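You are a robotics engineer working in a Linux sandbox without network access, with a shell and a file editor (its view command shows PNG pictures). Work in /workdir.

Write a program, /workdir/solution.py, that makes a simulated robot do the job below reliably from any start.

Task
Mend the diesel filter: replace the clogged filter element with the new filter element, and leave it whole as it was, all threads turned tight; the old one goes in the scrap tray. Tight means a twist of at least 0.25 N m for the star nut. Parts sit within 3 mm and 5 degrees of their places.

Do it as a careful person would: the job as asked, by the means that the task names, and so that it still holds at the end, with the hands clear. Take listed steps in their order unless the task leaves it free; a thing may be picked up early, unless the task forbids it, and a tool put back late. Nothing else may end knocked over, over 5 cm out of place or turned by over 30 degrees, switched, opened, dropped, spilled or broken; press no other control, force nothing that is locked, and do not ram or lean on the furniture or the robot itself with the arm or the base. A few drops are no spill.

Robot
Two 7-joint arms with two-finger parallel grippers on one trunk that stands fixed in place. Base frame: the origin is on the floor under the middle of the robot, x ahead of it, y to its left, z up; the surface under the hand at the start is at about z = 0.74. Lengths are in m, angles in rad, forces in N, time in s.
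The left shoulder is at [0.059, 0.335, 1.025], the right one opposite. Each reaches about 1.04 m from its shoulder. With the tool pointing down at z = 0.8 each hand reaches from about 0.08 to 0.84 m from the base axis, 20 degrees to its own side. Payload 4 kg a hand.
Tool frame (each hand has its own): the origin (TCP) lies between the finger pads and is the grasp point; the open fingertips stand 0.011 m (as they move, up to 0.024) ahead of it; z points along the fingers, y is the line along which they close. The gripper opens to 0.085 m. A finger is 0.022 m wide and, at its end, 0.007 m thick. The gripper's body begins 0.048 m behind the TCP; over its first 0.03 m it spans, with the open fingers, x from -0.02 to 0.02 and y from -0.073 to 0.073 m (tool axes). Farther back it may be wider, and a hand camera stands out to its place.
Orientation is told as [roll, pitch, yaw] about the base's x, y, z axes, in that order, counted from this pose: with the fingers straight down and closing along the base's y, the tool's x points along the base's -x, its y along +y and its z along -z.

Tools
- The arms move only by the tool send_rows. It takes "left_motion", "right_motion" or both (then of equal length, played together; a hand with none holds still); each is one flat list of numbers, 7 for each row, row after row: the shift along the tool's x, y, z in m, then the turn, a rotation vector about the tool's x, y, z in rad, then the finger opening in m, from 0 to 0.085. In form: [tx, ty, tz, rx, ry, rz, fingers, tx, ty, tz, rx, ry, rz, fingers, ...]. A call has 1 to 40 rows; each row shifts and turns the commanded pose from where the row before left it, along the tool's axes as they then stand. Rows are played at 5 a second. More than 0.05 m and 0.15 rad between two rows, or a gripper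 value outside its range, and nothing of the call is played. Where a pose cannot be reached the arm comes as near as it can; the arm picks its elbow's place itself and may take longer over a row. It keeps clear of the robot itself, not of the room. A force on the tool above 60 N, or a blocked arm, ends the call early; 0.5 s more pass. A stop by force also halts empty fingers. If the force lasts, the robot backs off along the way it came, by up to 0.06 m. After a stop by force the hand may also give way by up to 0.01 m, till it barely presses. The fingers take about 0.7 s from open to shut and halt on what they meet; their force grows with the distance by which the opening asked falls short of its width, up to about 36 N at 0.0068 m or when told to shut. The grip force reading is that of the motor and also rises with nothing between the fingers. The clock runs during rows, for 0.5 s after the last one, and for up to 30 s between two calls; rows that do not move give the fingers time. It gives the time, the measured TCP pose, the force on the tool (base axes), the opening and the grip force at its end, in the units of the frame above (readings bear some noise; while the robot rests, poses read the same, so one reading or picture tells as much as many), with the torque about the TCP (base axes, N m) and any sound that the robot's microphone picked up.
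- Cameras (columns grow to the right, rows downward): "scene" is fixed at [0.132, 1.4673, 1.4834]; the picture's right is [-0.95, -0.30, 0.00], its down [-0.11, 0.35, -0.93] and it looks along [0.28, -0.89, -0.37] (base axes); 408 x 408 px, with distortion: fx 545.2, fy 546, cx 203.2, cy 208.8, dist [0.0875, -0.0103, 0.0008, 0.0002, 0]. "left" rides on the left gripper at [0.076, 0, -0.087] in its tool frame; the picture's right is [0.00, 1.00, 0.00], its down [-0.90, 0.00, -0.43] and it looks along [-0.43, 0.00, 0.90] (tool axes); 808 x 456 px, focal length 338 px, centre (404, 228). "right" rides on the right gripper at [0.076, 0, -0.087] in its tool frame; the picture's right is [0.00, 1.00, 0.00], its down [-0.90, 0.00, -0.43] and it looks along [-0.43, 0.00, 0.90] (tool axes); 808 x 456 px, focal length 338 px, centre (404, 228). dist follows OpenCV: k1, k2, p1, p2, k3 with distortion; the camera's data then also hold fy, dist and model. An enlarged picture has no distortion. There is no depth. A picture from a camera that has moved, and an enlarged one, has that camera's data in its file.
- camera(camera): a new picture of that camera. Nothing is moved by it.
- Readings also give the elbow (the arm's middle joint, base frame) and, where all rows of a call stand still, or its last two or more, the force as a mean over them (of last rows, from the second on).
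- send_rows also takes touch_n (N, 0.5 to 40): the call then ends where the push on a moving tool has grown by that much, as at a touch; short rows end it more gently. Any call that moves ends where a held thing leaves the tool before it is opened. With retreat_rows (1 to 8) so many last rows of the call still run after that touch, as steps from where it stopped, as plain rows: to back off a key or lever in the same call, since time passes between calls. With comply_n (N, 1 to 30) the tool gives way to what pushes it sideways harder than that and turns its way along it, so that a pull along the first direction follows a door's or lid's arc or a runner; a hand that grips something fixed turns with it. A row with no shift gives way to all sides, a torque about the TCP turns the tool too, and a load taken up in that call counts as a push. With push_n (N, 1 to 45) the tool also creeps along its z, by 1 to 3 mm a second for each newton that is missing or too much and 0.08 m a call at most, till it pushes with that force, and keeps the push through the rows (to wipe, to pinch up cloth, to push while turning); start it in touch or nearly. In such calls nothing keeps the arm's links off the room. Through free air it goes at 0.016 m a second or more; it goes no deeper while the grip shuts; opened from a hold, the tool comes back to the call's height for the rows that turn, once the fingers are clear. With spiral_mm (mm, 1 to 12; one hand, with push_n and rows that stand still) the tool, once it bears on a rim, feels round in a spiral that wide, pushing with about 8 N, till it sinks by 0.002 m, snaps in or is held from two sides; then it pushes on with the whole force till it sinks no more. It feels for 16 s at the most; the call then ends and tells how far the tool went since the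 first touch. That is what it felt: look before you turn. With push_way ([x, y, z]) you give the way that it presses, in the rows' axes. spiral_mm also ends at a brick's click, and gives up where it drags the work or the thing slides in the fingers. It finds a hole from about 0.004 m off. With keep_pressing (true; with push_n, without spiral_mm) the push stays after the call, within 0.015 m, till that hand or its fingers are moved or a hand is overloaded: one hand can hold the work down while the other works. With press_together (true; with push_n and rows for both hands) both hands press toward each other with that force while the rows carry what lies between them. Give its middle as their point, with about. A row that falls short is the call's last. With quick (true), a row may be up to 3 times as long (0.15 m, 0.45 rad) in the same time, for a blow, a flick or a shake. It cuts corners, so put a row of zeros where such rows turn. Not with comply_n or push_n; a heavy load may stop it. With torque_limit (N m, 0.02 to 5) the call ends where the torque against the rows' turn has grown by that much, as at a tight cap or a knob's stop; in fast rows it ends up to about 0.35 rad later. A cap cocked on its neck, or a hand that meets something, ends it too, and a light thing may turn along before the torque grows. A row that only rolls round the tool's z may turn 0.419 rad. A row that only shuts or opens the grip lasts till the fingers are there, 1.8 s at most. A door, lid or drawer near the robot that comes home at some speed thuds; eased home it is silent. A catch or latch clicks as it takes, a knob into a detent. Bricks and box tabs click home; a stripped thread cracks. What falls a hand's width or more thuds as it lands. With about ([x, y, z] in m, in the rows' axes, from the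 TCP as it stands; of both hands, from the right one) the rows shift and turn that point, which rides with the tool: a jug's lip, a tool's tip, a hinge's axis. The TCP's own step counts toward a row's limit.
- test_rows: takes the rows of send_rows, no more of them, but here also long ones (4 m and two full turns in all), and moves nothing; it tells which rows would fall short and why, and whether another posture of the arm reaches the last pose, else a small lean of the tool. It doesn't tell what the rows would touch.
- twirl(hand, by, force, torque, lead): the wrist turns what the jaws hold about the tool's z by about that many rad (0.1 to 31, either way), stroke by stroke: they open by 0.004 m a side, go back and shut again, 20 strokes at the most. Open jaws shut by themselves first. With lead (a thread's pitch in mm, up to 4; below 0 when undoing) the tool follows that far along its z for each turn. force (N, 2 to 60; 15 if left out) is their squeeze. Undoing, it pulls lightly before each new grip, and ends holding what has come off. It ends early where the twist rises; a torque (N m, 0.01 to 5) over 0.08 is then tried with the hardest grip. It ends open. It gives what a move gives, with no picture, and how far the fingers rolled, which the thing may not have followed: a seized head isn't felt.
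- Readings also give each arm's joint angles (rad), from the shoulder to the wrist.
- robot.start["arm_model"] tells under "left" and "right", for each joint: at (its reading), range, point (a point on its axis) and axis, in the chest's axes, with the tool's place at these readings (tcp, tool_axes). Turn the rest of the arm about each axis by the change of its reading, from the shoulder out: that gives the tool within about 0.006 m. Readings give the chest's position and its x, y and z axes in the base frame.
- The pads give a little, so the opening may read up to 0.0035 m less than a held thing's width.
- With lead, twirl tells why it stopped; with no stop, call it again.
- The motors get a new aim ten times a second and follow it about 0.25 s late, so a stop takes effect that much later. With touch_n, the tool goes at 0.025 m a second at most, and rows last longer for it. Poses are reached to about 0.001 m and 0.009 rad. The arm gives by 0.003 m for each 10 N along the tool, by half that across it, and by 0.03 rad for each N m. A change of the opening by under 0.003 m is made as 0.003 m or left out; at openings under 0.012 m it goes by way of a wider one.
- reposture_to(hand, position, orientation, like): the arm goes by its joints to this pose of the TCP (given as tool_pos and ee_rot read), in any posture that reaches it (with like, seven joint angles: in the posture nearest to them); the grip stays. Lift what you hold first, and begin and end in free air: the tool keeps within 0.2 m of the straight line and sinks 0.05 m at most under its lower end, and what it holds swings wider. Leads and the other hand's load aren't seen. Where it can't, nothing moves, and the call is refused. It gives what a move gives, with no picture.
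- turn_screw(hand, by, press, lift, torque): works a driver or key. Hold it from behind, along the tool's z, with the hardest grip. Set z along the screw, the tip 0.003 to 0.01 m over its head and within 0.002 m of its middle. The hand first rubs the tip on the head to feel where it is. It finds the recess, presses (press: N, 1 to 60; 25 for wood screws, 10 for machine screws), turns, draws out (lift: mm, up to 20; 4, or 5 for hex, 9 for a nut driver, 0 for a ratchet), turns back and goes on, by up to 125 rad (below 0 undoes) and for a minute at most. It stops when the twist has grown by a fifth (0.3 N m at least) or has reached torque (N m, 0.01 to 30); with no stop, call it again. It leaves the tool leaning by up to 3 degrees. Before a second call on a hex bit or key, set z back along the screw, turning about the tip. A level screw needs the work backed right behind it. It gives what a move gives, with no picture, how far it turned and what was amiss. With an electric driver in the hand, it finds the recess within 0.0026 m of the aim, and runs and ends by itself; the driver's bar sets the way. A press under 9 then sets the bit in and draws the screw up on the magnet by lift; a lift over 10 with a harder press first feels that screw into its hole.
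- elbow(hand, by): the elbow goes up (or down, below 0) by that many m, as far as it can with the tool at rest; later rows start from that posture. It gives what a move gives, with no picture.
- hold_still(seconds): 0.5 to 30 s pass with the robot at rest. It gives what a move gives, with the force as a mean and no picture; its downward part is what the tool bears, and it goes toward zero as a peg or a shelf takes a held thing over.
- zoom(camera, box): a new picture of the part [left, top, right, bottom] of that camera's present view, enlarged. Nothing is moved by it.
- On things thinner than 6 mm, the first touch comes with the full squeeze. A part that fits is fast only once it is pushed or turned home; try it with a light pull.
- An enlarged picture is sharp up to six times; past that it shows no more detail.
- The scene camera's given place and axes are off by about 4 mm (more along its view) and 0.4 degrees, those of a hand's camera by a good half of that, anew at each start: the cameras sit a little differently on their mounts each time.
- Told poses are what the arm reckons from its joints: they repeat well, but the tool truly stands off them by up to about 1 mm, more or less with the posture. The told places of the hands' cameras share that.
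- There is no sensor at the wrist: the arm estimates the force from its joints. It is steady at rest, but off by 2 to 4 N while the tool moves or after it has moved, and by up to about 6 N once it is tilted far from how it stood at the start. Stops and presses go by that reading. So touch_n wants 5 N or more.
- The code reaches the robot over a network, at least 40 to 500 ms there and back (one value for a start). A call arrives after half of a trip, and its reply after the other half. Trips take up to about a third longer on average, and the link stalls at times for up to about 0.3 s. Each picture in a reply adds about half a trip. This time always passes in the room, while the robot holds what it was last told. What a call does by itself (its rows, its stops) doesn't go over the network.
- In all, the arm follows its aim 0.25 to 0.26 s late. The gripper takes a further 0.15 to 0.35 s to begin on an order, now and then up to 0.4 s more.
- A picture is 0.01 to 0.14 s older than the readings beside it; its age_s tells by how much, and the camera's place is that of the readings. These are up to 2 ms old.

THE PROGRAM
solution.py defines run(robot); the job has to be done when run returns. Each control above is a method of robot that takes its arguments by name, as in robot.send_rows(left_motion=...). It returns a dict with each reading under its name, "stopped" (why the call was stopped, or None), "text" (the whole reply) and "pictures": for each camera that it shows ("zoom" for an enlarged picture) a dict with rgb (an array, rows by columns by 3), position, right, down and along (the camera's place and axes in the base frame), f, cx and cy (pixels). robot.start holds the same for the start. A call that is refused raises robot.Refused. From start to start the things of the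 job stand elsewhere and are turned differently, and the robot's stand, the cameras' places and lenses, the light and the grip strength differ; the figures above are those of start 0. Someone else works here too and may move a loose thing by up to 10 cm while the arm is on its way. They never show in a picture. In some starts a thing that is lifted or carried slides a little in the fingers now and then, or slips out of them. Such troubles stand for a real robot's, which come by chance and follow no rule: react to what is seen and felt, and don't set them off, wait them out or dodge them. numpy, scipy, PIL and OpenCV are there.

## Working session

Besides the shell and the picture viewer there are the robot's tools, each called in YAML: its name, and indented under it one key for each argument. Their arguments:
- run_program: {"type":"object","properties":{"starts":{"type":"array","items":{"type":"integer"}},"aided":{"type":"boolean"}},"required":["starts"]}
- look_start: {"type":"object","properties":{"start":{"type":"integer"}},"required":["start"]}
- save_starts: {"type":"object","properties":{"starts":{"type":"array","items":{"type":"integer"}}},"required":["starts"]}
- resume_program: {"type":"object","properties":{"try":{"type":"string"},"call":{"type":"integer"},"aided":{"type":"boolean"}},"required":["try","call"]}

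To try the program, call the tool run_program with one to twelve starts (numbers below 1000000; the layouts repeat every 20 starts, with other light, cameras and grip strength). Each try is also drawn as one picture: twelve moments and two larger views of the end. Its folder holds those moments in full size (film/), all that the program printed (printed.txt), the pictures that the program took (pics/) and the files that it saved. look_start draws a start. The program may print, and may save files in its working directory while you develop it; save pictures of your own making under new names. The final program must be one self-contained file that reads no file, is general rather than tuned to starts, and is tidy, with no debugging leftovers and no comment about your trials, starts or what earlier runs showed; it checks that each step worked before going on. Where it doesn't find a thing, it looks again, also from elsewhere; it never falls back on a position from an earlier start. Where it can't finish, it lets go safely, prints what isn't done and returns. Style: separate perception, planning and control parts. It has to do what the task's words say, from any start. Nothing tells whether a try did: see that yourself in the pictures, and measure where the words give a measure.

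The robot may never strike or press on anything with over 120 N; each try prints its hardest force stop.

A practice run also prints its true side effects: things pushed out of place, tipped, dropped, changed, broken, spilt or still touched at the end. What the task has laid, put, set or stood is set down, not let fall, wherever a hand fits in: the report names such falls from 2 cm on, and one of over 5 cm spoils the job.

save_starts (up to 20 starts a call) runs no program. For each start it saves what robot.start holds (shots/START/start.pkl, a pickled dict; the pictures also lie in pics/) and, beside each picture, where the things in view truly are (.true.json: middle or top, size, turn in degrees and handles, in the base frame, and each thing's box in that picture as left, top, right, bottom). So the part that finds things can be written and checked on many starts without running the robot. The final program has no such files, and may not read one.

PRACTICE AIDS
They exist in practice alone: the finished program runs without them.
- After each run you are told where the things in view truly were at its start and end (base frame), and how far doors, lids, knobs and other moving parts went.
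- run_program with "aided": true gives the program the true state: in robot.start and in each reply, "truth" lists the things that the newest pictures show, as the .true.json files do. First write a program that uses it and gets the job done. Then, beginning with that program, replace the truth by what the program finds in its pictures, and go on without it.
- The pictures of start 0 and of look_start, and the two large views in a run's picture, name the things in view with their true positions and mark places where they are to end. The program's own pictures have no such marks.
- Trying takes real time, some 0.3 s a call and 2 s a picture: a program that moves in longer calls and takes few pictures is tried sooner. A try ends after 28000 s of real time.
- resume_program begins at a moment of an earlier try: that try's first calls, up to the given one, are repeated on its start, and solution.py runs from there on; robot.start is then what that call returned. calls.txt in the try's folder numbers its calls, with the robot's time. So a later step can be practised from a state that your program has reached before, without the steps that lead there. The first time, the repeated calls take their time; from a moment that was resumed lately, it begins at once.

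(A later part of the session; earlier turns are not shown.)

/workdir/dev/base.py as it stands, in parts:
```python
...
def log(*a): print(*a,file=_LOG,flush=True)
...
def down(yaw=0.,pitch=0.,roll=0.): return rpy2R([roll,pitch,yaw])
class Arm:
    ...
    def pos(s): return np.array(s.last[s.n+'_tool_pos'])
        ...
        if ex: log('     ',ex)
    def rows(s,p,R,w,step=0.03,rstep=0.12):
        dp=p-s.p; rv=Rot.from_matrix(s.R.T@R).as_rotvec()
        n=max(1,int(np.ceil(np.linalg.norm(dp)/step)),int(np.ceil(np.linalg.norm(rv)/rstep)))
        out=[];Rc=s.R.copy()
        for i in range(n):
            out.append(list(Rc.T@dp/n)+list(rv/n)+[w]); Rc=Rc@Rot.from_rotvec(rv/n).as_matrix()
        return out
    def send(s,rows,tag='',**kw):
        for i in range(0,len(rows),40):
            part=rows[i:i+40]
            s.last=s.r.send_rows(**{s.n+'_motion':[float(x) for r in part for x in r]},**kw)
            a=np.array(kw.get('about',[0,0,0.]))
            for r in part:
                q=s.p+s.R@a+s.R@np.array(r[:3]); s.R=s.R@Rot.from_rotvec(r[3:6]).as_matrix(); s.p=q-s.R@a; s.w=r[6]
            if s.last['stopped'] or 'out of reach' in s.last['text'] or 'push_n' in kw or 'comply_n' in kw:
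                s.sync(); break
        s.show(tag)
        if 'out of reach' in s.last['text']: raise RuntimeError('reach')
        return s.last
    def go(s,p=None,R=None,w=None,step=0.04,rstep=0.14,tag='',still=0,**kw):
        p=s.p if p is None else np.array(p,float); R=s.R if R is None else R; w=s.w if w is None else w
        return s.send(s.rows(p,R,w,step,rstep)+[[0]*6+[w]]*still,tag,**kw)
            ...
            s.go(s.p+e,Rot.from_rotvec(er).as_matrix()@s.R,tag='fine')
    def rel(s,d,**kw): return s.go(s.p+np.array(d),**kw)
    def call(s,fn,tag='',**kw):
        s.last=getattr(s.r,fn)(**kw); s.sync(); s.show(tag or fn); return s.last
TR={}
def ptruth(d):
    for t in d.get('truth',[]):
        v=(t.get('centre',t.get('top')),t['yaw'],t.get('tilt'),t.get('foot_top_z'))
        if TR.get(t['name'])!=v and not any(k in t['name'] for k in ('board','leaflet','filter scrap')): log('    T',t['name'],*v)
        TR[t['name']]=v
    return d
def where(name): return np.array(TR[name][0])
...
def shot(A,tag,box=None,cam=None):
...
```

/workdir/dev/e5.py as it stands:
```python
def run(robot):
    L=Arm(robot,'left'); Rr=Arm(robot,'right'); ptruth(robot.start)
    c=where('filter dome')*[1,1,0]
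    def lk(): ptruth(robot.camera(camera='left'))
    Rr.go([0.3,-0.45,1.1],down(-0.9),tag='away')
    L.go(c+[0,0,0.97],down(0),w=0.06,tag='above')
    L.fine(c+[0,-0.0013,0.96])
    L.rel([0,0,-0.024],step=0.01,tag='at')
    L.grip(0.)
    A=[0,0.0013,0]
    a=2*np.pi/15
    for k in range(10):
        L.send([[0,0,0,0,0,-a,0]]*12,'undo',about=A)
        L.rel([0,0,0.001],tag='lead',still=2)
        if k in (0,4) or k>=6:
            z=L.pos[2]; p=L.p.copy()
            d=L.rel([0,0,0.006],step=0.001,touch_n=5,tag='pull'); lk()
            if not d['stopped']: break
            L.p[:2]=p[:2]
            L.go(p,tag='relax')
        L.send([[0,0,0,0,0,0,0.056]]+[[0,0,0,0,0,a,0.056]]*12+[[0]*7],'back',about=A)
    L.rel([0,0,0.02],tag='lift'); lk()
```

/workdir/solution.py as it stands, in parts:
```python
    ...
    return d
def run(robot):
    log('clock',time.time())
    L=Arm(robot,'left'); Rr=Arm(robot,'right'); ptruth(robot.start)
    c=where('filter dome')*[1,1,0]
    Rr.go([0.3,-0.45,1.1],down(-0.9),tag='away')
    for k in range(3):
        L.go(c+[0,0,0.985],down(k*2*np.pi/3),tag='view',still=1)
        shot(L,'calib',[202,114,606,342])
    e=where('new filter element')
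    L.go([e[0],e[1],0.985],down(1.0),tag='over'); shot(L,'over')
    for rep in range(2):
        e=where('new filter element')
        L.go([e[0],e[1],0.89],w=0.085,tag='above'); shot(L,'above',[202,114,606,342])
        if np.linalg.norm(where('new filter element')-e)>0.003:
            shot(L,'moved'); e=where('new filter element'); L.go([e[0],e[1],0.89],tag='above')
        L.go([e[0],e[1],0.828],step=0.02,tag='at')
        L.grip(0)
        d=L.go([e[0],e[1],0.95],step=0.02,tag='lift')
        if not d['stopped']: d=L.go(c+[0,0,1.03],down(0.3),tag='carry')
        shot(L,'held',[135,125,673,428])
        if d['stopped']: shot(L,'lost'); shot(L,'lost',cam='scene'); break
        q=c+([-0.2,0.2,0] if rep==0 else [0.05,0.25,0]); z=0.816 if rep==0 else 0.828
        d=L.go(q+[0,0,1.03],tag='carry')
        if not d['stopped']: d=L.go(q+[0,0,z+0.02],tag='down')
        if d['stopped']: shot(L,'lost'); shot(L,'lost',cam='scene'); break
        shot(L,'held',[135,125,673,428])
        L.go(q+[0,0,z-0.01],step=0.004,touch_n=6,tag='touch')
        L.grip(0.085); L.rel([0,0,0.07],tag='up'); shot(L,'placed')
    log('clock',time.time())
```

```bash
cd /workdir
python3 - <<'E'
s=open('dev/base.py').read()
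a=s.index('    def rows(s,p,R'); b=s.index('    def send(')
s=s[:a]+'''    def az(s,p): return np.arctan2(p[1]-(0.335 if s.n=='left' else -0.335),p[0]-0.059)
    @property
    def yaw(s):
        y=np.arctan2(-s.R[0,1],s.R[1,1])
        g=s.az(s.p)+(np.pi-s.j7)*(1 if s.n=='left' else -1)
        return y+2*np.pi*np.round((g-y)/2/np.pi)
    def rows(s,p,yaw,tilt,w,step=0.03,rstep=0.12):
        y0=s.yaw; Rz=lambda a:Rot.from_rotvec([0,0,a]).as_matrix()
        T0=Rz(-y0)@s.R; T1=T0 if tilt is None else down(0,-tilt)
        yaw=y0 if yaw is None else yaw
        rv=Rot.from_matrix(T0.T@T1).as_rotvec(); dp=p-s.p
        n=max(1,int(np.ceil(np.linalg.norm(dp)/step)),int(np.ceil((np.linalg.norm(rv)+abs(yaw-y0))/rstep)))
        out=[];Rc=s.R.copy()
        for i in range(1,n+1):
            Rn=Rz(y0+(yaw-y0)*i/n)@T0@Rot.from_rotvec(rv*i/n).as_matrix()
            out.append(list(Rc.T@dp/n)+list(Rot.from_matrix(Rc.T@Rn).as_rotvec())+[w]); Rc=Rn
        return out
'''+s[b:]
a=s.index('    def go(s,p=None'); b=s.index('    def rel(')
s=s[:a]+'''    def go(s,p=None,yaw=None,tilt=None,w=None,step=0.04,rstep=0.14,tag='',still=0,**kw):
        p=s.p if p is None else np.array(p,float); w=s.w if w is None else w
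        return s.send(s.rows(p,yaw,tilt,w,step,rstep)+[[0]*6+[w]]*still,tag,**kw)
    def grip(s,w,tag='grip'): return s.send([[0]*6+[w]],tag)
    def fine(s,p,yaw=None,tilt=None,n=1):
        p=np.array(p,float)
        s.go(p,yaw,tilt,tag='fine0',step=0.02)
        for i in range(n):
            e=p-s.pos
            if np.linalg.norm(e[:2])<0.0005: break
            s.go(s.p+0.6*e,tag='fine')
'''+s[b:]
s+='''
def run(robot):
    try: job(robot)
    except Exception:
        import traceback; log(traceback.format_exc())
'''
open('dev/base.py','w').write(s)
E
cat > dev/e7.py <<'E'
Z2=[202,114,606,342]; Z15=[135,125,673,428]
def job(robot):
    L=Arm(robot,'left'); Rr=Arm(robot,'right'); ptruth(robot.start)
    c=where('filter dome')*[1,1,0]
    q=np.array([0.28,c[1]-0.42,1.15])
    Rr.go(q,Rr.yaw+Rr.az(q)-Rr.az(Rr.p)-np.sign(Rr.j7)*0.5,0,tag='away')
    shot(Rr,'rest')
    Y=L.az(c)+0.9
    ys=[4.5,2.5,0.5] if L.yaw>3 else [0.5,2.5,4.5]
    for y in ys:
        L.go(c+[0,0,0.985],y,0,tag='view',still=1); shot(L,'calib',Z2)
    def chk(d):
        if d['stopped'] and 'left the tool' in d['stopped']:
            shot(L,'lost'); shot(L,'lost',cam='scene'); L.call('hold_still',seconds=1.5)
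            L.go(L.p*[1,1,0]+[0,0,1.0],w=0.085); shot(L,'lost'); shot(Rr,'lost')
            raise RuntimeError('lost')
    def fxy():
        return where('diesel filter bowl')*[1,1,0]
    def approach(name,ztcp,w,yaw,tilt=0,off=0.06):
        for i in range(3):
            e=where(name)
            if i==0: L.go([e[0],e[1],max(L.p[2],0.97)],yaw,tilt,w=w,tag='over'); shot(L,'over')
            L.go([e[0],e[1],ztcp+off],tag='above'); shot(L,'above',Z2)
            if np.linalg.norm(where(name)-e)<0.003: break
            L.rel([0,0,0.1]); shot(L,'moved')
        return e*[1,1,0]
    def pick(name,ztcp,w,yaw,zup,tilt=0,dy=0.):
        e=approach(name,ztcp,w,yaw,tilt)
        L.go(e+[0,0,ztcp]+L.R[:,1]*dy,step=0.015,tag='at'); L.grip(0)
        chk(L.go(L.p*[1,1,0]+[0,0,zup],step=0.02,tag='lift')); shot(L,'held',Z15)
    def put(q,ztcp,w,yaw,tilt=None):
        chk(L.go([q[0],q[1],L.p[2] if tilt is None else 0.9],yaw,tag='carry'))
        chk(L.go([q[0],q[1],ztcp+0.015],tag='down')); shot(L,'held',Z15)
        L.go([q[0],q[1],ztcp-0.02],step=0.003,touch_n=6,tag='touch')
        L.grip(w); L.rel([0,0,0.07],tag='up'); shot(L,'placed',Z2); L.go(L.p*[1,1,0]+[0,0,0.97],tag='up')
    def thread(name,zabove,zseat,yaw,spiral_to):
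        f=fxy(); chk(L.go(f+[0,0,zabove+0.01],yaw,tag='carry')); shot(L,'align',Z15); shot(L,'alignfull')
        f=fxy(); off=(where(name)-L.pos)*[1,1,0]; log('offset',off)
        if np.linalg.norm(off)<0.0015: off*=0
        L.fine(f-off+[0,0,zabove])
        d=L.go(L.p*[1,1,0]+[0,0,spiral_to],step=0.003,touch_n=5,tag='enter'); shot(L,'enter',Z15)
        if d['stopped'] and L.pos[2]>spiral_to+0.002 and name!='star nut':
            L.send([[0]*6+[0]]*2,'spiral',push_n=8,spiral_mm=4); shot(L,'spiral',Z15)
        if name!='star nut':
            d=L.go(L.p*[1,1,0]+[0,0,zseat-0.006],step=0.005,touch_n=6,tag='seat'); shot(L,'seat',Z15)
    # nut
    L.go(c+[0,0,0.96],0.2*np.pi*0,0,w=0.06,tag='above')
    L.go(c+[0,-0.0013,0.936],step=0.01,tag='at'); L.grip(0.)
    A=[0,0.0013,0]; a=2*np.pi/15
    for k in range(9):
        chk(L.send([[0,0,0,0,0,-a,0]]*7+[[0,0,-0.0006,0,0,0,0]]+[[0,0,0,0,0,-a,0]]*8+[[0,0,-0.0006,0,0,0,0]],'undo',about=A))
        if k>=5:
            p=L.p.copy(); d=L.rel([0,0,0.006],step=0.0015,touch_n=5,tag='pull')
            if not d['stopped']: break
            L.p[:2]=p[:2]; L.go(p,tag='relax')
        L.send([[0,0,0,0,0,0,0.056]]+[[0,0,0,0,0,a,0.056]]*15+[[0]*7],'back',about=A)
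    chk(L.rel([0,0,0.02],tag='lift')); shot(L,'held',Z15)
    en=where('new filter element')
    spots=[np.array(v) for v in [(c[0]+0.07,c[1]+0.15,0.752),(c[0]+0.07,c[1]+0.25,0.752),(c[0]+0.07,c[1]+0.35,0.752),(c[0]-0.2,c[1]+0.12,0.74),(c[0]-0.2,c[1]+0.26,0.74),(c[0]-0.2,c[1]-0.02,0.74)] if np.hypot(v[0]-en[0],v[1]-en[1])>0.11]
    sn,sp,sd=spots[0],spots[-1],spots[-2]
    put(sn,sn[2]+0.030,0.06,np.pi)
    pick('filter dome',0.918,0.055,Y,1.025); put(sd,sd[2]+0.097,0.055,Y+0.3)
    pick('pressure plate',0.880,0.07,Y,0.95); put(sp,sp[2]+0.022,0.07,Y+0.3)
    # palm
    e=approach('clogged filter element',0.87,0.08,Y)
    L.go(e+[0,0,0.885],tag='at'); L.go(e+[0,0,0.846],step=0.003,touch_n=5,tag='palm'); shot(L,'palm',cam='scene')
    L.go(e+[0,0,0.93],tag='up')
    yt=L.az(c)+0.5
    L.go(e+[0,0,0.93],yt,0.55,tag='tilt'); shot(L,'tilted')
    L.go(e+[0,0,0.88],tag='at');L.go(e+[0,0,0.853],step=0.005,touch_n=6,tag='at'); L.grip(0)
    chk(L.go(L.p*[1,1,0]+[0,0,1.003],step=0.02,tag='lift')); shot(L,'held')
    t=where('filter scrap')
    chk(L.go(c+[-0.02,-0.1,1.003],yt-0.1,tag='carry')); shot(L,'tray')
    put(t,0.831,0.08,L.az(t)+0.5,0.55) if 0 else None
    chk(L.go([t[0]-0.02,t[1]+0.02,0.88],L.az(t)+0.5,tag='carry')); shot(L,'tray')
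    L.go([t[0]-0.02,t[1]+0.02,0.845],tag='down'); L.rel([0,0,-0.03],step=0.003,touch_n=6,tag='touch'); L.grip(0.08)
    L.go(L.p-0.06*L.R[:,2],tag='back'); shot(L,'scrapped')
    L.go(c+[-0.02,-0.1,0.99],yt,tag='back'); L.go(c+[0,0,0.98],Y,0,tag='back'); shot(L,'bowl',Z2)
    pick('new filter element',0.837,0.08,1.0,1.015); thread('new filter element',1.008,0.863,Y,0.99)
    L.grip(0.08); L.go(L.p*[1,1,0]+[0,0,0.97],tag='up'); shot(L,'done',Z2)
    pick('pressure plate',where('pressure plate')[2]+0.0155,0.07,Y+0.3,0.96); thread('pressure plate',0.945,0.880,Y,0.928)
    L.grip(0.07); L.go(L.p*[1,1,0]+[0,0,0.97],tag='up'); shot(L,'done',Z2)
    pick('filter dome',where('filter dome')[2]+0.055,0.055,Y+0.3,1.025); thread('filter dome',1.02,0.918,Y,0.945)
    L.grip(0.055); L.go(L.p*[1,1,0]+[0,0,0.97],tag='up'); shot(L,'done',Z2)
    pick('star nut',where('star nut')[2]+0.018,0.06,np.pi,0.96,dy=-0.0013); thread('star nut',0.952,0.936,2*np.pi*0.9,0.938)
    a=2*np.pi/15; n=14
    for k in range(8):
        if k<5: d=L.send([[0,0,0,0,0,a,0]]*n,'do',about=A,push_n=6,torque_limit=0.3) if k<2 else L.send([[0,0,0,0,0,a,0]]*7+[[0,0,0.0006,0,0,0,0]]+[[0,0,0,0,0,a,0]]*7+[[0,0,0.0006,0,0,0,0]],'do',about=A,torque_limit=0.3)
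        else: d=L.send([[0,0,0.00003,0,0,a*n/40,0]]*40,'slow',about=A,torque_limit=0.3)
        shot(L,'screw',Z2)
        if d['stopped']: break
        m=15 if k==0 else 15 if 0 else 15
        back=min(L.az(c)+6.5-L.yaw,2*np.pi); back=np.floor(back/(0.4*np.pi)+0.01)*0.4*np.pi; m=int(round(back/a)); n=m
        L.send([[0,0,0,0,0,0,0.056]]+[[0,0,0,0,0,-a,0.056]]*m+[[0]*7],'back',about=A); n=min(n,14) if k else 14
    for k in range(8):
        L.send([[0,0,0,0,0,0.04,0]]+[[0]*7]*2,'step',about=A); ptruth(robot.camera(camera='left'))
        log(TR['diesel filter bowl'])
    L.grip(0.06); L.rel([0,0,0.06],still=2); shot(L,'end',Z2); shot(L,'end')
E
sed -i '/put(t,0.831/d; /m=15 if k==0/d' dev/e7.py
python3 - <<'E'
s=open('dev/e7.py').read()
s=s.replace("a=2*np.pi/15; n=14","a=2*np.pi/15; n=12").replace("[[0,0,0,0,0,a,0]]*7+[[0,0,0.0006,0,0,0,0]]+[[0,0,0,0,0,a,0]]*7+[[0,0,0.0006,0,0,0,0]],'do'","[[0,0,0,0,0,a,0]]*6+[[0,0,0.0005,0,0,0,0]]+[[0,0,0,0,0,a,0]]*6+[[0,0,0.0005,0,0,0,0]],'do'")
s=s.replace("        back=min(L.az(c)+6.5-L.yaw,2*np.pi); back=np.floor(back/(0.4*np.pi)+0.01)*0.4*np.pi; m=int(round(back/a)); n=m\n","        m=12\n").replace("; n=min(n,14) if k else 14","")
s=s.replace("for k in range(8):\n        if k<5","for k in range(11):\n        if k<6").replace("2*np.pi*0.9,0.938","5.3,0.938")
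s=s.replace("[[0,0,0,0,0,-a,0]]*7+[[0,0,-0.0006,0,0,0,0]]+[[0,0,0,0,0,-a,0]]*8+[[0,0,-0.0006,0,0,0,0]]","[[0,0,0,0,0,-a,0]]*6+[[0,0,-0.0005,0,0,0,0]]+[[0,0,0,0,0,-a,0]]*6+[[0,0,-0.0005,0,0,0,0]]").replace("[[0,0,0,0,0,a,0.056]]*15","[[0,0,0,0,0,a,0.056]]*12").replace("for k in range(9):","for k in range(11):").replace("if k>=5:","if k>=6:")
s=s.replace("0.2*np.pi*0,0,w=0.06","0.,0,w=0.06")
open('dev/e7.py','w').write(s)
E
cat dev/base.py dev/e7.py > solution.py; python3 -c "import ast;ast.parse(open('solution.py').read())"
```

```text
(no output)
```

run_program:
  starts: [4,9,13,7]
  aided: true

```text
start 4: the program ran to its end; ended at 161 s after 55 calls; force stops 0; side effects: none; picture: runs/009_start4/film.png
truly, at the start (base frame, m): new filter element middle [0.58, 0.223, 0.792], turned 7.0 degrees; filter dome middle [0.635, 0.02, 0.863], turned -90.0 degrees; star nut middle [0.635, 0.02, 0.918], turned -90.0 degrees; filter scrap top [0.635, -0.245, 0.756], turned -90.0 degrees
truly, at the end (base frame, m): new filter element middle [0.58, 0.223, 0.792], turned 7.0 degrees; filter dome middle [0.435, 0.281, 0.782], turned -67.0 degrees; star nut middle [0.707, 0.169, 0.764], turned -54.0 degrees; clogged filter element middle [0.635, 0.02, 0.818], turned -90.0 degrees; filter scrap top [0.635, -0.245, 0.756], turned -90.0 degrees; diesel filter bowl middle [0.635, 0.02, 0.834], turned -90.0 degrees; filter job board middle [0.705, 0.02, 0.746], turned -90.0 degrees

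start 9: the program ran to its end; ended at 151 s after 55 calls; force stops 0; side effects: none; picture: runs/009_start9/film.png
truly, at the start (base frame, m): new filter element middle [0.544, 0.329, 0.792], turned -35.0 degrees; filter dome middle [0.585, 0.07, 0.863], turned -90.0 degrees; star nut middle [0.585, 0.069, 0.918], turned -90.0 degrees; filter scrap top [0.585, -0.195, 0.756], turned -90.0 degrees; diesel filter bowl middle [0.585, 0.07, 0.834], turned -90.0 degrees
truly, at the end (base frame, m): new filter element middle [0.544, 0.329, 0.792], turned -35.0 degrees; pressure plate middle [0.585, 0.071, 0.864], turned -90.0 degrees; filter spring middle [0.585, 0.071, 0.875], turned -90.0 degrees; filter dome middle [0.384, 0.331, 0.782], turned -72.0 degrees; star nut middle [0.655, 0.221, 0.764], turned -53.0 degrees; clogged filter element middle [0.584, 0.071, 0.818], turned -90.0 degrees; filter scrap top [0.585, -0.195, 0.756], turned -90.0 degrees; diesel filter bowl middle [0.585, 0.07, 0.834], turned -90.0 degrees; filter job board middle [0.655, 0.07, 0.746], turned -90.0 degrees

start 13: the program ran to its end; ended at 157 s after 55 calls; force stops 0; side effects: none; picture: runs/009_start13/film.png
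truly, at the start (base frame, m): new filter element middle [0.501, 0.063, 0.792], turned -48.0 degrees; filter dome middle [0.535, -0.08, 0.863], turned -90.0 degrees; star nut middle [0.535, -0.08, 0.918], turned -90.0 degrees; filter scrap top [0.535, -0.345, 0.756], turned -90.0 degrees; diesel filter bowl middle [0.535, -0.08, 0.834], turned -90.0 degrees; filter job board middle [0.605, -0.08, 0.746], turned -90.0 degrees; scrap tray middle [0.535, -0.345, 0.767], turned -90.0 degrees
truly, at the end (base frame, m): new filter element middle [0.501, 0.063, 0.792], turned -48.0 degrees; pressure plate middle [0.535, -0.08, 0.864], turned -90.0 degrees; filter spring middle [0.535, -0.08, 0.875], turned -90.0 degrees; filter dome middle [0.336, 0.181, 0.782], turned -73.0 degrees; star nut middle [0.607, 0.169, 0.764], turned -54.0 degrees; clogged filter element middle [0.535, -0.08, 0.818], turned -90.0 degrees; filter scrap top [0.535, -0.345, 0.756], turned -90.0 degrees; diesel filter bowl middle [0.535, -0.08, 0.834], turned -90.0 degrees; filter job board middle [0.605, -0.08, 0.746], turned -90.0 degrees

start 7: the program ran to its end; ended at 157 s after 55 calls; force stops 0; side effects: none; picture: runs/009_start7/film.png
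truly, at the start (base frame, m): new filter element middle [0.609, 0.276, 0.792], turned -80.0 degrees; filter dome middle [0.635, 0.12, 0.863], turned -90.0 degrees; star nut middle [0.635, 0.119, 0.918], turned -90.0 degrees; filter scrap top [0.635, -0.145, 0.756], turned -90.0 degrees
truly, at the end (base frame, m): new filter element middle [0.609, 0.276, 0.792], turned -80.0 degrees; pressure plate middle [0.635, 0.12, 0.864], turned -90.0 degrees; filter dome middle [0.435, 0.379, 0.782], turned -73.0 degrees; star nut middle [0.708, 0.371, 0.764], turned -53.0 degrees; clogged filter element middle [0.635, 0.12, 0.818], turned -90.0 degrees; filter scrap top [0.635, -0.145, 0.756], turned -90.0 degrees; diesel filter bowl middle [0.635, 0.12, 0.834], turned -90.0 degrees; filter job board middle [0.705, 0.12, 0.746], turned -90.0 degrees
```

```bash
cd /workdir; for R in $(ls -d runs/009*); do echo == $R; wc -l $R/log.txt; tail -4 $R/log.txt | cut -c1-150; done
```

```text
== runs/009_start13
74 runs/009_start13/log.txt
    def where(name): return np.array(TR[name][0])
                                     ~~^^^^^^
KeyError: 'pressure plate'

== runs/009_start4
74 runs/009_start4/log.txt
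    def where(name): return np.array(TR[name][0])
                                     ~~^^^^^^
KeyError: 'pressure plate'

== runs/009_start7
74 runs/009_start7/log.txt
    def where(name): return np.array(TR[name][0])
                                     ~~^^^^^^
KeyError: 'pressure plate'

== runs/009_start9
74 runs/009_start9/log.txt
    def where(name): return np.array(TR[name][0])
                                     ~~^^^^^^
KeyError: 'pressure plate'
```

```bash
cd /workdir; grep -v '^\[back\|^\[undo' runs/009_start4/log.txt | head -48 | cut -c1-130; grep -c pull runs/009*/log.txt; grep -A1 'pull' runs/009_start9/log.txt | cut -c1-120
```

```text
    T new filter element [0.58, 0.223, 0.792] 7.0 0 [0.752, 0.832]
    T filter dome [0.635, 0.02, 0.863] -90.0 0 [0.821, 0.906]
    T star nut [0.635, 0.02, 0.918] -90.0 0 [0.906, 0.931]
[away] 2.5/4 p 0.2796 -0.3999 1.1502 e -0.4 0.1 0.2 r -0.002 0.0 -1.21 F -0.9 -0.8 1.9 Mz -0.13 w 0.0853 j7 2.29
[view] 5.5/10 p 0.6348 0.0199 0.9848 e -0.2 -0.1 -0.2 r 0.0 -0.002 0.499 F 0.3 -0.1 0.3 Mz 0.05 w 0.0853 j7 2.166
    T diesel filter bowl [0.635, 0.02, 0.834] -90.0 0 [0.752, 0.917]
    T scrap tray [0.635, -0.245, 0.767] -90.0 0 [0.752, 0.782]
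[view] 9.4/16 p 0.6358 0.0201 0.9847 e 0.8 0.1 -0.3 r 0.002 0.0 2.499 F -1.6 0.2 0.1 Mz 0.15 w 0.0853 j7 0.255
[view] 13.3/22 p 0.6353 0.0204 0.9855 e 0.3 0.4 0.5 r 0.002 -0.002 -1.783 F 0.3 -1.5 -0.7 Mz -0.03 w 0.0853 j7 -1.667
[above] 20.7/34 p 0.6349 0.0204 0.9584 e -0.1 0.4 -1.6 r 0.0 0.0 0.002 F -0.2 0.2 1.6 Mz 0.0 w 0.0605 j7 2.63
[at] 21.8/36 p 0.6352 0.0191 0.9345 e 0.2 0.4 -1.5 r 0.0 0.0 0.004 F -0.5 -1.1 -0.3 Mz 0.02 w 0.0605 j7 2.625
[grip] 23.7/46 p 0.6352 0.0194 0.9348 e 0.2 0.7 -1.2 r 0.002 0.0 0.004 F -1.6 -0.2 -0.3 Mz -0.11 w 0.0397 j7 2.625
[pull] 109.7/485 p 0.6345 0.0193 0.9422 e 0.0 0.0 0.0 r 0.002 -0.002 -1.25 F -0.2 -1.4 -0.3 Mz 0.03 w 0.0397 j7 -2.087
      ['stopped in row 5 (left hand): the force on the tool changed by as much as was asked']
[relax] 110.5/491 p 0.6345 0.0194 0.9422 e 0.7 -0.2 -0.8 r 0.004 -0.002 -1.25 F 1.9 -2.8 -1.8 Mz 0.05 w 0.0397 j7 -2.086
[pull] 125.2/565 p 0.6343 0.02 0.9501 e 0.5 0.4 0.1 r 0.0 -0.003 -1.258 F -0.3 -2.1 -2.7 Mz 0.02 w 0.0397 j7 -2.126
[lift] 126.1/567 p 0.634 0.0199 0.9699 e 0.2 0.3 -0.1 r 0.0 -0.003 -1.258 F -0.4 -0.4 -0.7 Mz -0.17 w 0.0397 j7 -2.147
    T star nut [0.635, 0.021, 0.952] 54.0 0 [0.939, 0.964]
[carry] 129.7/575 p 0.706 0.1703 0.9698 e 1.0 0.3 -0.2 r -0.002 -0.005 3.14 F 0.2 -1.7 -1.1 Mz -0.12 w 0.0397 j7 -0.127
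[down] 131.2/578 p 0.7056 0.1701 0.7973 e 0.6 0.1 0.3 r 0.0 -0.003 3.14 F -0.4 -2.2 -0.6 Mz -0.19 w 0.0397 j7 -0.042
    T star nut [0.706, 0.169, 0.779] -54.0 0 [0.766, 0.792]
[touch] 133.6/588 p 0.7059 0.1707 0.7823 e 0.0 0.0 0.0 r 0.0 -0.005 3.14 F 0.3 -1.1 0.2 Mz 0.05 w 0.0397 j7 -0.04
      ['stopped in row 8 (left hand): the force on the tool changed by as much as was asked']
[grip] 134.8/593 p 0.7059 0.1707 0.7823 e 0.0 0.0 0.0 r 0.0 -0.005 3.14 F 0.4 -1.2 -0.2 Mz 0.04 w 0.0605 j7 -0.04
[up] 135.7/594 p 0.7048 0.1707 0.8525 e -1.1 0.0 0.2 r 0.0 -0.005 3.14 F -0.7 -0.7 -1.8 Mz 0.11 w 0.0605 j7 -0.065
    T star nut [0.707, 0.169, 0.764] -54.0 0 [0.752, 0.777]
[up] 137.8/599 p 0.7055 0.1704 0.969 e -0.4 -0.3 -1.0 r 0.0 -0.005 3.14 F -0.3 -0.3 -0.3 Mz 0.06 w 0.0605 j7 -0.129
[over] 142.4/607 p 0.6339 0.0197 0.97 e -1.1 -0.3 -0.0 r 0.002 -0.002 0.398 F -0.3 -0.8 -0.9 Mz -0.03 w 0.0551 j7 2.248
[above] 143.3/609 p 0.634 0.0198 0.9775 e -1.0 -0.2 -0.5 r 0.002 -0.002 0.398 F -0.8 0.2 -2.2 Mz -0.03 w 0.0551 j7 2.25
[at] 145.6/615 p 0.6334 0.0198 0.918 e -1.6 -0.2 -0.0 r 0.002 -0.002 0.398 F -0.7 -0.4 0.6 Mz -0.03 w 0.0551 j7 2.258
[grip] 146.8/623 p 0.6335 0.0197 0.918 e -1.5 -0.3 -0.0 r 0.002 -0.002 0.398 F -0.3 -0.6 0.7 Mz -0.08 w 0.0316 j7 2.258
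[lift] 148.7/631 p 0.6336 0.0201 1.0244 e -1.4 0.1 -0.6 r 0.004 0.0 0.398 F -1.1 -0.3 -3.1 Mz 0.0 w 0.0316 j7 2.253
    T filter dome [0.635, 0.021, 0.97] -90.0 0 [0.928, 1.013]
    T clogged filter element [0.635, 0.02, 0.818] -90.0 0 [0.778, 0.858]
[carry] 152.1/641 p 0.4348 0.2796 1.0252 e -0.2 -0.4 0.2 r 0.002 0.005 0.693 F -0.6 0.2 -3.0 Mz -0.01 w 0.0313 j7 2.346
[down] 154.4/647 p 0.4345 0.2802 0.8524 e -0.5 0.2 0.4 r 0.0 0.005 0.693 F -0.3 -1.4 -2.2 Mz -0.08 w 0.0313 j7 2.395
    T filter dome [0.436, 0.281, 0.797] -67.0 0 [0.754, 0.84]
[touch] 156.6/652 p 0.4341 0.2805 0.838 e 0.0 0.0 0.0 r 0.002 0.005 0.693 F 0.5 -1.3 -2.7 Mz 0.22 w 0.0313 j7 2.396
      ['stopped in row 8 (left hand): the force on the tool changed by as much as was asked']
[grip] 158.4/655 p 0.4342 0.2805 0.8381 e 0.1 0.0 0.1 r 0.002 0.005 0.693 F 0.6 -1.7 -0.6 Mz 0.2 w 0.0556 j7 2.396
[up] 159.4/657 p 0.434 0.2809 0.9076 e -0.1 0.4 -0.4 r 0.0 0.004 0.693 F -0.9 -1.1 -2.3 Mz -0.06 w 0.0556 j7 2.368
    T filter dome [0.435, 0.281, 0.782] -67.0 0 [0.74, 0.825]
[up] 161.2/660 p 0.4339 0.2808 0.9689 e -0.2 0.3 -1.1 r 0.002 0.005 0.693 F -0.3 -1.1 -2.0 Mz -0.01 w 0.0556 j7 2.351
Traceback (most recent call last):
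  File "solution.py", line 93, in run
    try: job(robot)
         ~~~^^^^^^^
  File "solution.py", line 158, in job
runs/009_start13/log.txt:2
runs/009_start4/log.txt:2
runs/009_start7/log.txt:2
runs/009_start9/log.txt:2
[pull] 99.8/464 p 0.5846 0.0685 0.9441 e 0.0 0.0 0.0 r 0.0 -0.005 -1.256 F 4.3 -3.3 1.0 Mz 0.0 w 0.04 j7 -1.81
      ['stopped in row 5 (left hand): the force on the tool changed by as much as was asked']
--
[pull] 114.6/536 p 0.5835 0.0694 0.9497 e -0.3 -0.2 -0.3 r 0.004 0.0 -1.26 F 1.0 -0.7 0.7 Mz -0.14 w 0.04 j7 -1.812
[lift] 115.4/539 p 0.584 0.0698 0.9698 e 0.2 0.2 -0.2 r 0.004 0.002 -1.258 F 1.0 -0.2 0.3 Mz -0.13 w 0.04 j7 -1.834
```

```bash
cd /workdir; python3 - <<'E'
s=open('dev/e7.py').read()
s=s.replace("    q=np.array([0.28","    for n,z in (('pressure plate',0.864),('clogged filter element',0.818),('diesel filter bowl',0.834)): TR.setdefault(n,(list(c+[0,0,z]),0,0,0))\n    q=np.array([0.28")
open('dev/e7.py','w').write(s)
E
cat dev/base.py dev/e7.py > solution.py
cat > dev/mock0.py <<'E'
import pickle,json,glob,sys,os,runpy,numpy as np
from scipy.spatial.transform import Rotation as Rot
R0=np.diag([-1.,1,-1])
class M:
    def __init__(s,n):
        s.start=pickle.load(open(f'/workdir/shots/{n}/start.pkl','rb')); s.d=dict(s.start)
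        s.start['truth']=s.d['truth']=sum([json.load(open(f))['things'] for f in glob.glob(f'/workdir/shots/{n}/pics/*.true.json')],[])
    def send_rows(s,**k):
        for h in ('left','right'):
            m=k.get(h+'_motion')
            if m is None: continue
            m=np.reshape(m,(-1,7)); assert len(m)<=40
            p=np.array(s.d[h+'_tool_pos']); R=Rot.from_euler('xyz',s.d[h+'_ee_rot']).as_matrix()@R0; j=list(s.d[h+'_joint angles']); sg=1 if h=='left' else -1
            az=lambda p:np.arctan2(p[1]-sg*.335,p[0]-.059)
            for r in m:
                assert np.linalg.norm(r[:3])<=.05 and (np.linalg.norm(r[3:6])<=.15 or (abs(r[5])<=.419 and not r[:5].any())),r
                a=az(p); y=np.arctan2(-R[0,1],R[1,1]); p=p+R@r[:3]; R=R@Rot.from_rotvec(r[3:6]).as_matrix()
                dy=(np.arctan2(-R[0,1],R[1,1])-y+np.pi)%(2*np.pi)-np.pi; j[-1]+=sg*(az(p)-a-dy)
                D=np.linalg.norm(p-.31*R[:,2]-[.059,sg*.335,1.025])
                if D>.73 or abs(j[-1])>3.1: print('limit',h,p.round(3),round(D,3),round(j[-1],2))
            s.d=dict(s.d,**{h+'_tool_pos':list(p),h+'_ee_rot':list(Rot.from_matrix(R@R0).as_euler('xyz')),h+'_joint angles':j})
        return s.d
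    def camera(s,**k): return dict(s.d,pictures={'a':dict(rgb=np.zeros((2,2,3),np.uint8))})
    zoom=camera
os.makedirs('/tmp/m',exist_ok=True); os.chdir('/tmp/m')
for n in sys.argv[1:]:
    print(n); runpy.run_path('/workdir/solution.py')['run'](M(int(n))); os.system('tail -2 log.txt | cut -c1-100')
E
python3 dev/mock0.py 0 3 12 14 2>&1 | tail -40
```

```text
limit left [ 0.584 -0.317  0.99 ] 0.881 1.8
limit left [ 0.584 -0.317  0.985] 0.88 1.8
limit left [ 0.584 -0.317  0.98 ] 0.878 1.8
limit left [ 0.584 -0.317  0.975] 0.877 1.8
limit left [ 0.584 -0.317  0.97 ] 0.875 1.8
limit left [ 0.584 -0.317  0.965] 0.874 1.8
limit left [ 0.584 -0.317  0.96 ] 0.872 1.8
limit left [ 0.584 -0.317  0.956] 0.871 1.8
limit left [ 0.584 -0.317  0.951] 0.87 1.8[grip] 0.0/0 p 0.5867309228596561 -0.03125758907023738 0.9280000000000055 e 1.6 -0.9 0.0 r -1.332267
[] 0.0/0 p 0.5867309228596561 -0.03125758907023745 0.9880000000000078 e 1.6 -0.9 -0.0 r -1.332267629

limit left [ 0.584 -0.317  0.946] 0.868 1.8
limit left [ 0.584 -0.317  0.941] 0.867 1.8
limit left [ 0.584 -0.317  0.936] 0.866 1.8
limit left [ 0.584 -0.317  0.931] 0.865 1.8
limit left [ 0.584 -0.317  0.926] 0.863 1.8
limit left [ 0.584 -0.317  0.921] 0.862 1.8
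limit left [ 0.584 -0.317  0.916] 0.861 1.8
limit left [ 0.584 -0.317  0.911] 0.86 1.8
limit left [ 0.584 -0.317  0.906] 0.859 1.8
limit left [ 0.584 -0.317  0.901] 0.858 1.8
limit left [ 0.584 -0.317  0.896] 0.857 1.8
limit left [ 0.584 -0.317  0.891] 0.856 1.8
limit left [ 0.584 -0.317  0.887] 0.855 1.8
limit left [ 0.584 -0.317  0.882] 0.854 1.8
limit left [ 0.584 -0.317  0.877] 0.853 1.8
limit left [ 0.584 -0.317  0.872] 0.852 1.8
limit left [ 0.584 -0.317  0.867] 0.851 1.8
limit left [ 0.584 -0.317  0.862] 0.85 1.8
limit left [ 0.584 -0.317  0.857] 0.849 1.8
limit left [ 0.584 -0.317  0.857] 0.849 1.8
limit left [ 0.584 -0.317  0.895] 0.856 1.8
limit left [ 0.584 -0.317  0.932] 0.865 1.8
limit left [ 0.584 -0.317  0.97 ] 0.875 1.8
limit left [ 0.584 -0.281  0.97 ] 0.849 1.79
limit left [ 0.584 -0.246  0.97 ] 0.824 1.78
limit left [ 0.585 -0.21   0.97 ] 0.799 1.78
limit left [ 0.585 -0.174  0.97 ] 0.775 1.78
limit left [ 0.585 -0.138  0.97 ] 0.752 1.77
limit left [ 0.586 -0.102  0.97 ] 0.731 1.78
```

```bash
cd /workdir; sed -i 's/if np.linalg.norm(off)<0.0015: off\*=0/if not 0.0015<np.linalg.norm(off)<0.03: off*=0/' dev/e7.py; cat dev/base.py dev/e7.py > solution.py; python3 dev/mock0.py 0 3 12 14 2>&1 | grep -v '^\[' | head -30
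```

```text
0
3
12
14
```

run_program:
  starts: [0,3,12,14]
  aided: true

```text
start 0: the program ran to its end; ended at 435 s after 214 calls; force stops 0; side effects: none; picture: runs/010_start0/film.png
truly, at the start (base frame, m): new filter element middle [0.512, 0.211, 0.792], turned 2.0 degrees; filter dome middle [0.585, 0.07, 0.863], turned -90.0 degrees; star nut middle [0.585, 0.069, 0.918], turned -90.0 degrees; filter scrap top [0.585, -0.195, 0.756], turned -90.0 degrees; diesel filter bowl middle [0.585, 0.07, 0.834], turned -90.0 degrees; filter job board middle [0.655, 0.07, 0.746], turned -90.0 degrees
truly, at the end (base frame, m): filter dome middle [0.585, 0.069, 0.863], turned -91.0 degrees; star nut middle [0.585, 0.07, 0.918], turned 50.0 degrees; clogged filter element middle [0.557, -0.173, 0.796], turned -103.0 degrees; filter scrap top [0.59, -0.195, 0.756], turned -91.0 degrees; diesel filter bowl middle [0.585, 0.069, 0.834], turned -91.0 degrees; filter job board middle [0.655, 0.07, 0.746], turned -90.0 degrees; scrap tray middle [0.59, -0.195, 0.767], turned -91.0 degrees; diesel filter leaflet middle [0.935, 0.07, 0.873], turned -90.0 degrees

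start 3: the program ran to its end; ended at 167 s after 68 calls; force stops 0; side effects: none; picture: runs/010_start3/film.png
truly, at the start (base frame, m): new filter element middle [0.45, 0.252, 0.792], turned -79.0 degrees; filter dome middle [0.535, 0.02, 0.863], turned -90.0 degrees; star nut middle [0.535, 0.019, 0.918], turned -90.0 degrees; filter scrap top [0.535, -0.245, 0.756], turned -90.0 degrees; scrap tray middle [0.535, -0.245, 0.767], turned -90.0 degrees; diesel filter bowl middle [0.535, 0.02, 0.834], turned -90.0 degrees; filter job board middle [0.605, 0.02, 0.746], turned -90.0 degrees
truly, at the end (base frame, m): new filter element middle [0.45, 0.252, 0.792], turned -79.0 degrees; pressure plate middle [0.535, 0.02, 0.864], turned -90.0 degrees; filter spring middle [0.535, 0.021, 0.875], turned -93.0 degrees; filter dome middle [0.334, 0.281, 0.782], turned -70.0 degrees; star nut middle [0.607, 0.169, 0.764], turned -54.0 degrees; clogged filter element middle [0.534, 0.02, 0.818], turned -90.0 degrees; filter scrap top [0.535, -0.245, 0.756], turned -90.0 degrees; diesel filter bowl middle [0.535, 0.02, 0.834], turned -90.0 degrees; filter job board middle [0.605, 0.02, 0.746], turned -90.0 degrees; scrap tray middle [0.535, -0.245, 0.767], turned -90.0 degrees; diesel filter leaflet middle [0.883, 0.017, 0.873], turned -90.0 degrees

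start 12: the program ran to its end; ended at 386 s after 202 calls; force stops 0; side effects: none; picture: runs/010_start12/film.png
truly, at the start (base frame, m): new filter element middle [0.64, 0.31, 0.792], turned 180.0 degrees; filter dome middle [0.635, 0.02, 0.863], turned -90.0 degrees; star nut middle [0.635, 0.019, 0.918], turned -90.0 degrees; filter scrap top [0.635, -0.245, 0.756], turned -90.0 degrees
truly, at the end (base frame, m): filter dome middle [0.636, 0.019, 0.863], turned -91.0 degrees; star nut middle [0.637, 0.019, 0.922], turned 57.0 degrees; clogged filter element middle [0.615, -0.223, 0.796], turned -106.0 degrees; filter scrap top [0.635, -0.245, 0.756], turned -90.0 degrees; diesel filter bowl middle [0.636, 0.019, 0.834], turned -90.0 degrees; filter job board middle [0.705, 0.02, 0.746], turned -90.0 degrees; scrap tray middle [0.635, -0.245, 0.767], turned -90.0 degrees; diesel filter leaflet middle [0.985, 0.02, 0.873], turned -90.0 degrees

start 14: the program ran to its end; ended at 436 s after 216 calls; force stops 0; side effects: none; picture: runs/010_start14/film.png
truly, at the start (base frame, m): new filter element middle [0.588, 0.256, 0.792], turned 107.0 degrees; filter dome middle [0.585, -0.03, 0.863], turned -90.0 degrees; star nut middle [0.585, -0.03, 0.918], turned -90.0 degrees; filter scrap top [0.585, -0.295, 0.756], turned -90.0 degrees; diesel filter bowl middle [0.585, -0.03, 0.834], turned -90.0 degrees; scrap tray middle [0.585, -0.295, 0.767], turned -90.0 degrees
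truly, at the end (base frame, m): filter dome middle [0.585, -0.031, 0.863], turned -89.0 degrees; star nut middle [0.586, -0.03, 0.918], turned 51.0 degrees; clogged filter element middle [0.565, -0.274, 0.796], turned -101.0 degrees; filter scrap top [0.585, -0.295, 0.756], turned -90.0 degrees; diesel filter bowl middle [0.585, -0.03, 0.834], turned -90.0 degrees; filter job board middle [0.655, -0.03, 0.746], turned -90.0 degrees; scrap tray middle [0.585, -0.295, 0.767], turned -90.0 degrees; diesel filter leaflet middle [0.935, -0.082, 0.873], turned -90.0 degrees
```

```bash
cd /workdir; for R in $(ls -d runs/010*); do echo == $R; wc -l $R/log.txt; tail -4 $R/log.txt | cut -c1-150; done
```

```text
== runs/010_start0
242 runs/010_start0/log.txt
    T diesel filter bowl [0.585, 0.069, 0.834] -91.0 0 [0.752, 0.917]
([0.585, 0.069, 0.834], -91.0, 0, [0.752, 0.917])
[grip] 433.1/1947 p 0.5852 0.0701 0.929 e -0.1 0.0 0.1 r 0.001 -0.002 2.402 F -2.2 -0.9 0.5 Mz 0.18 w 0.0599 j7 0.604
[] 434.6/1950 p 0.5854 0.07 0.9893 e 0.1 -0.1 0.4 r 0.001 -0.002 2.402 F -2.3 0.1 0.5 Mz 0.11 w 0.0599 j7 0.572
== runs/010_start12
223 runs/010_start12/log.txt
    T star nut [0.637, 0.019, 0.922] 57.0 0 [0.909, 0.934]
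([0.636, 0.019, 0.834], -90.0, 0, [0.752, 0.917])
[grip] 384.0/1522 p 0.6377 0.0187 0.9331 e 0.0 0.2 -0.0 r 0.0 0.0 1.305 F 1.1 0.9 0.7 Mz -0.27 w 0.0601 j7 1.199
[] 385.5/1525 p 0.6374 0.0182 0.9932 e -0.3 -0.3 0.1 r 0.0 0.0 1.305 F 1.0 1.1 1.3 Mz -0.05 w 0.0601 j7 1.237
== runs/010_start14
235 runs/010_start14/log.txt
    T diesel filter bowl [0.585, -0.03, 0.834] -90.0 0 [0.752, 0.917]
([0.585, -0.03, 0.834], -90.0, 0, [0.752, 0.917])
[grip] 434.5/1931 p 0.5849 -0.0307 0.9287 e 0.1 -0.4 -0.4 r 0.002 -0.005 2.424 F -0.1 2.9 0.7 Mz 0.04 w 0.0601 j7 0.323
[] 435.9/1934 p 0.5849 -0.0305 0.989 e 0.1 -0.2 -0.1 r 0.002 -0.003 2.426 F 0.6 1.4 -0.6 Mz -0.03 w 0.0601 j7 0.284
== runs/010_start3
84 runs/010_start3/log.txt
  File "solution.py", line 112, in chk
    raise RuntimeError('lost')
RuntimeError: lost
```

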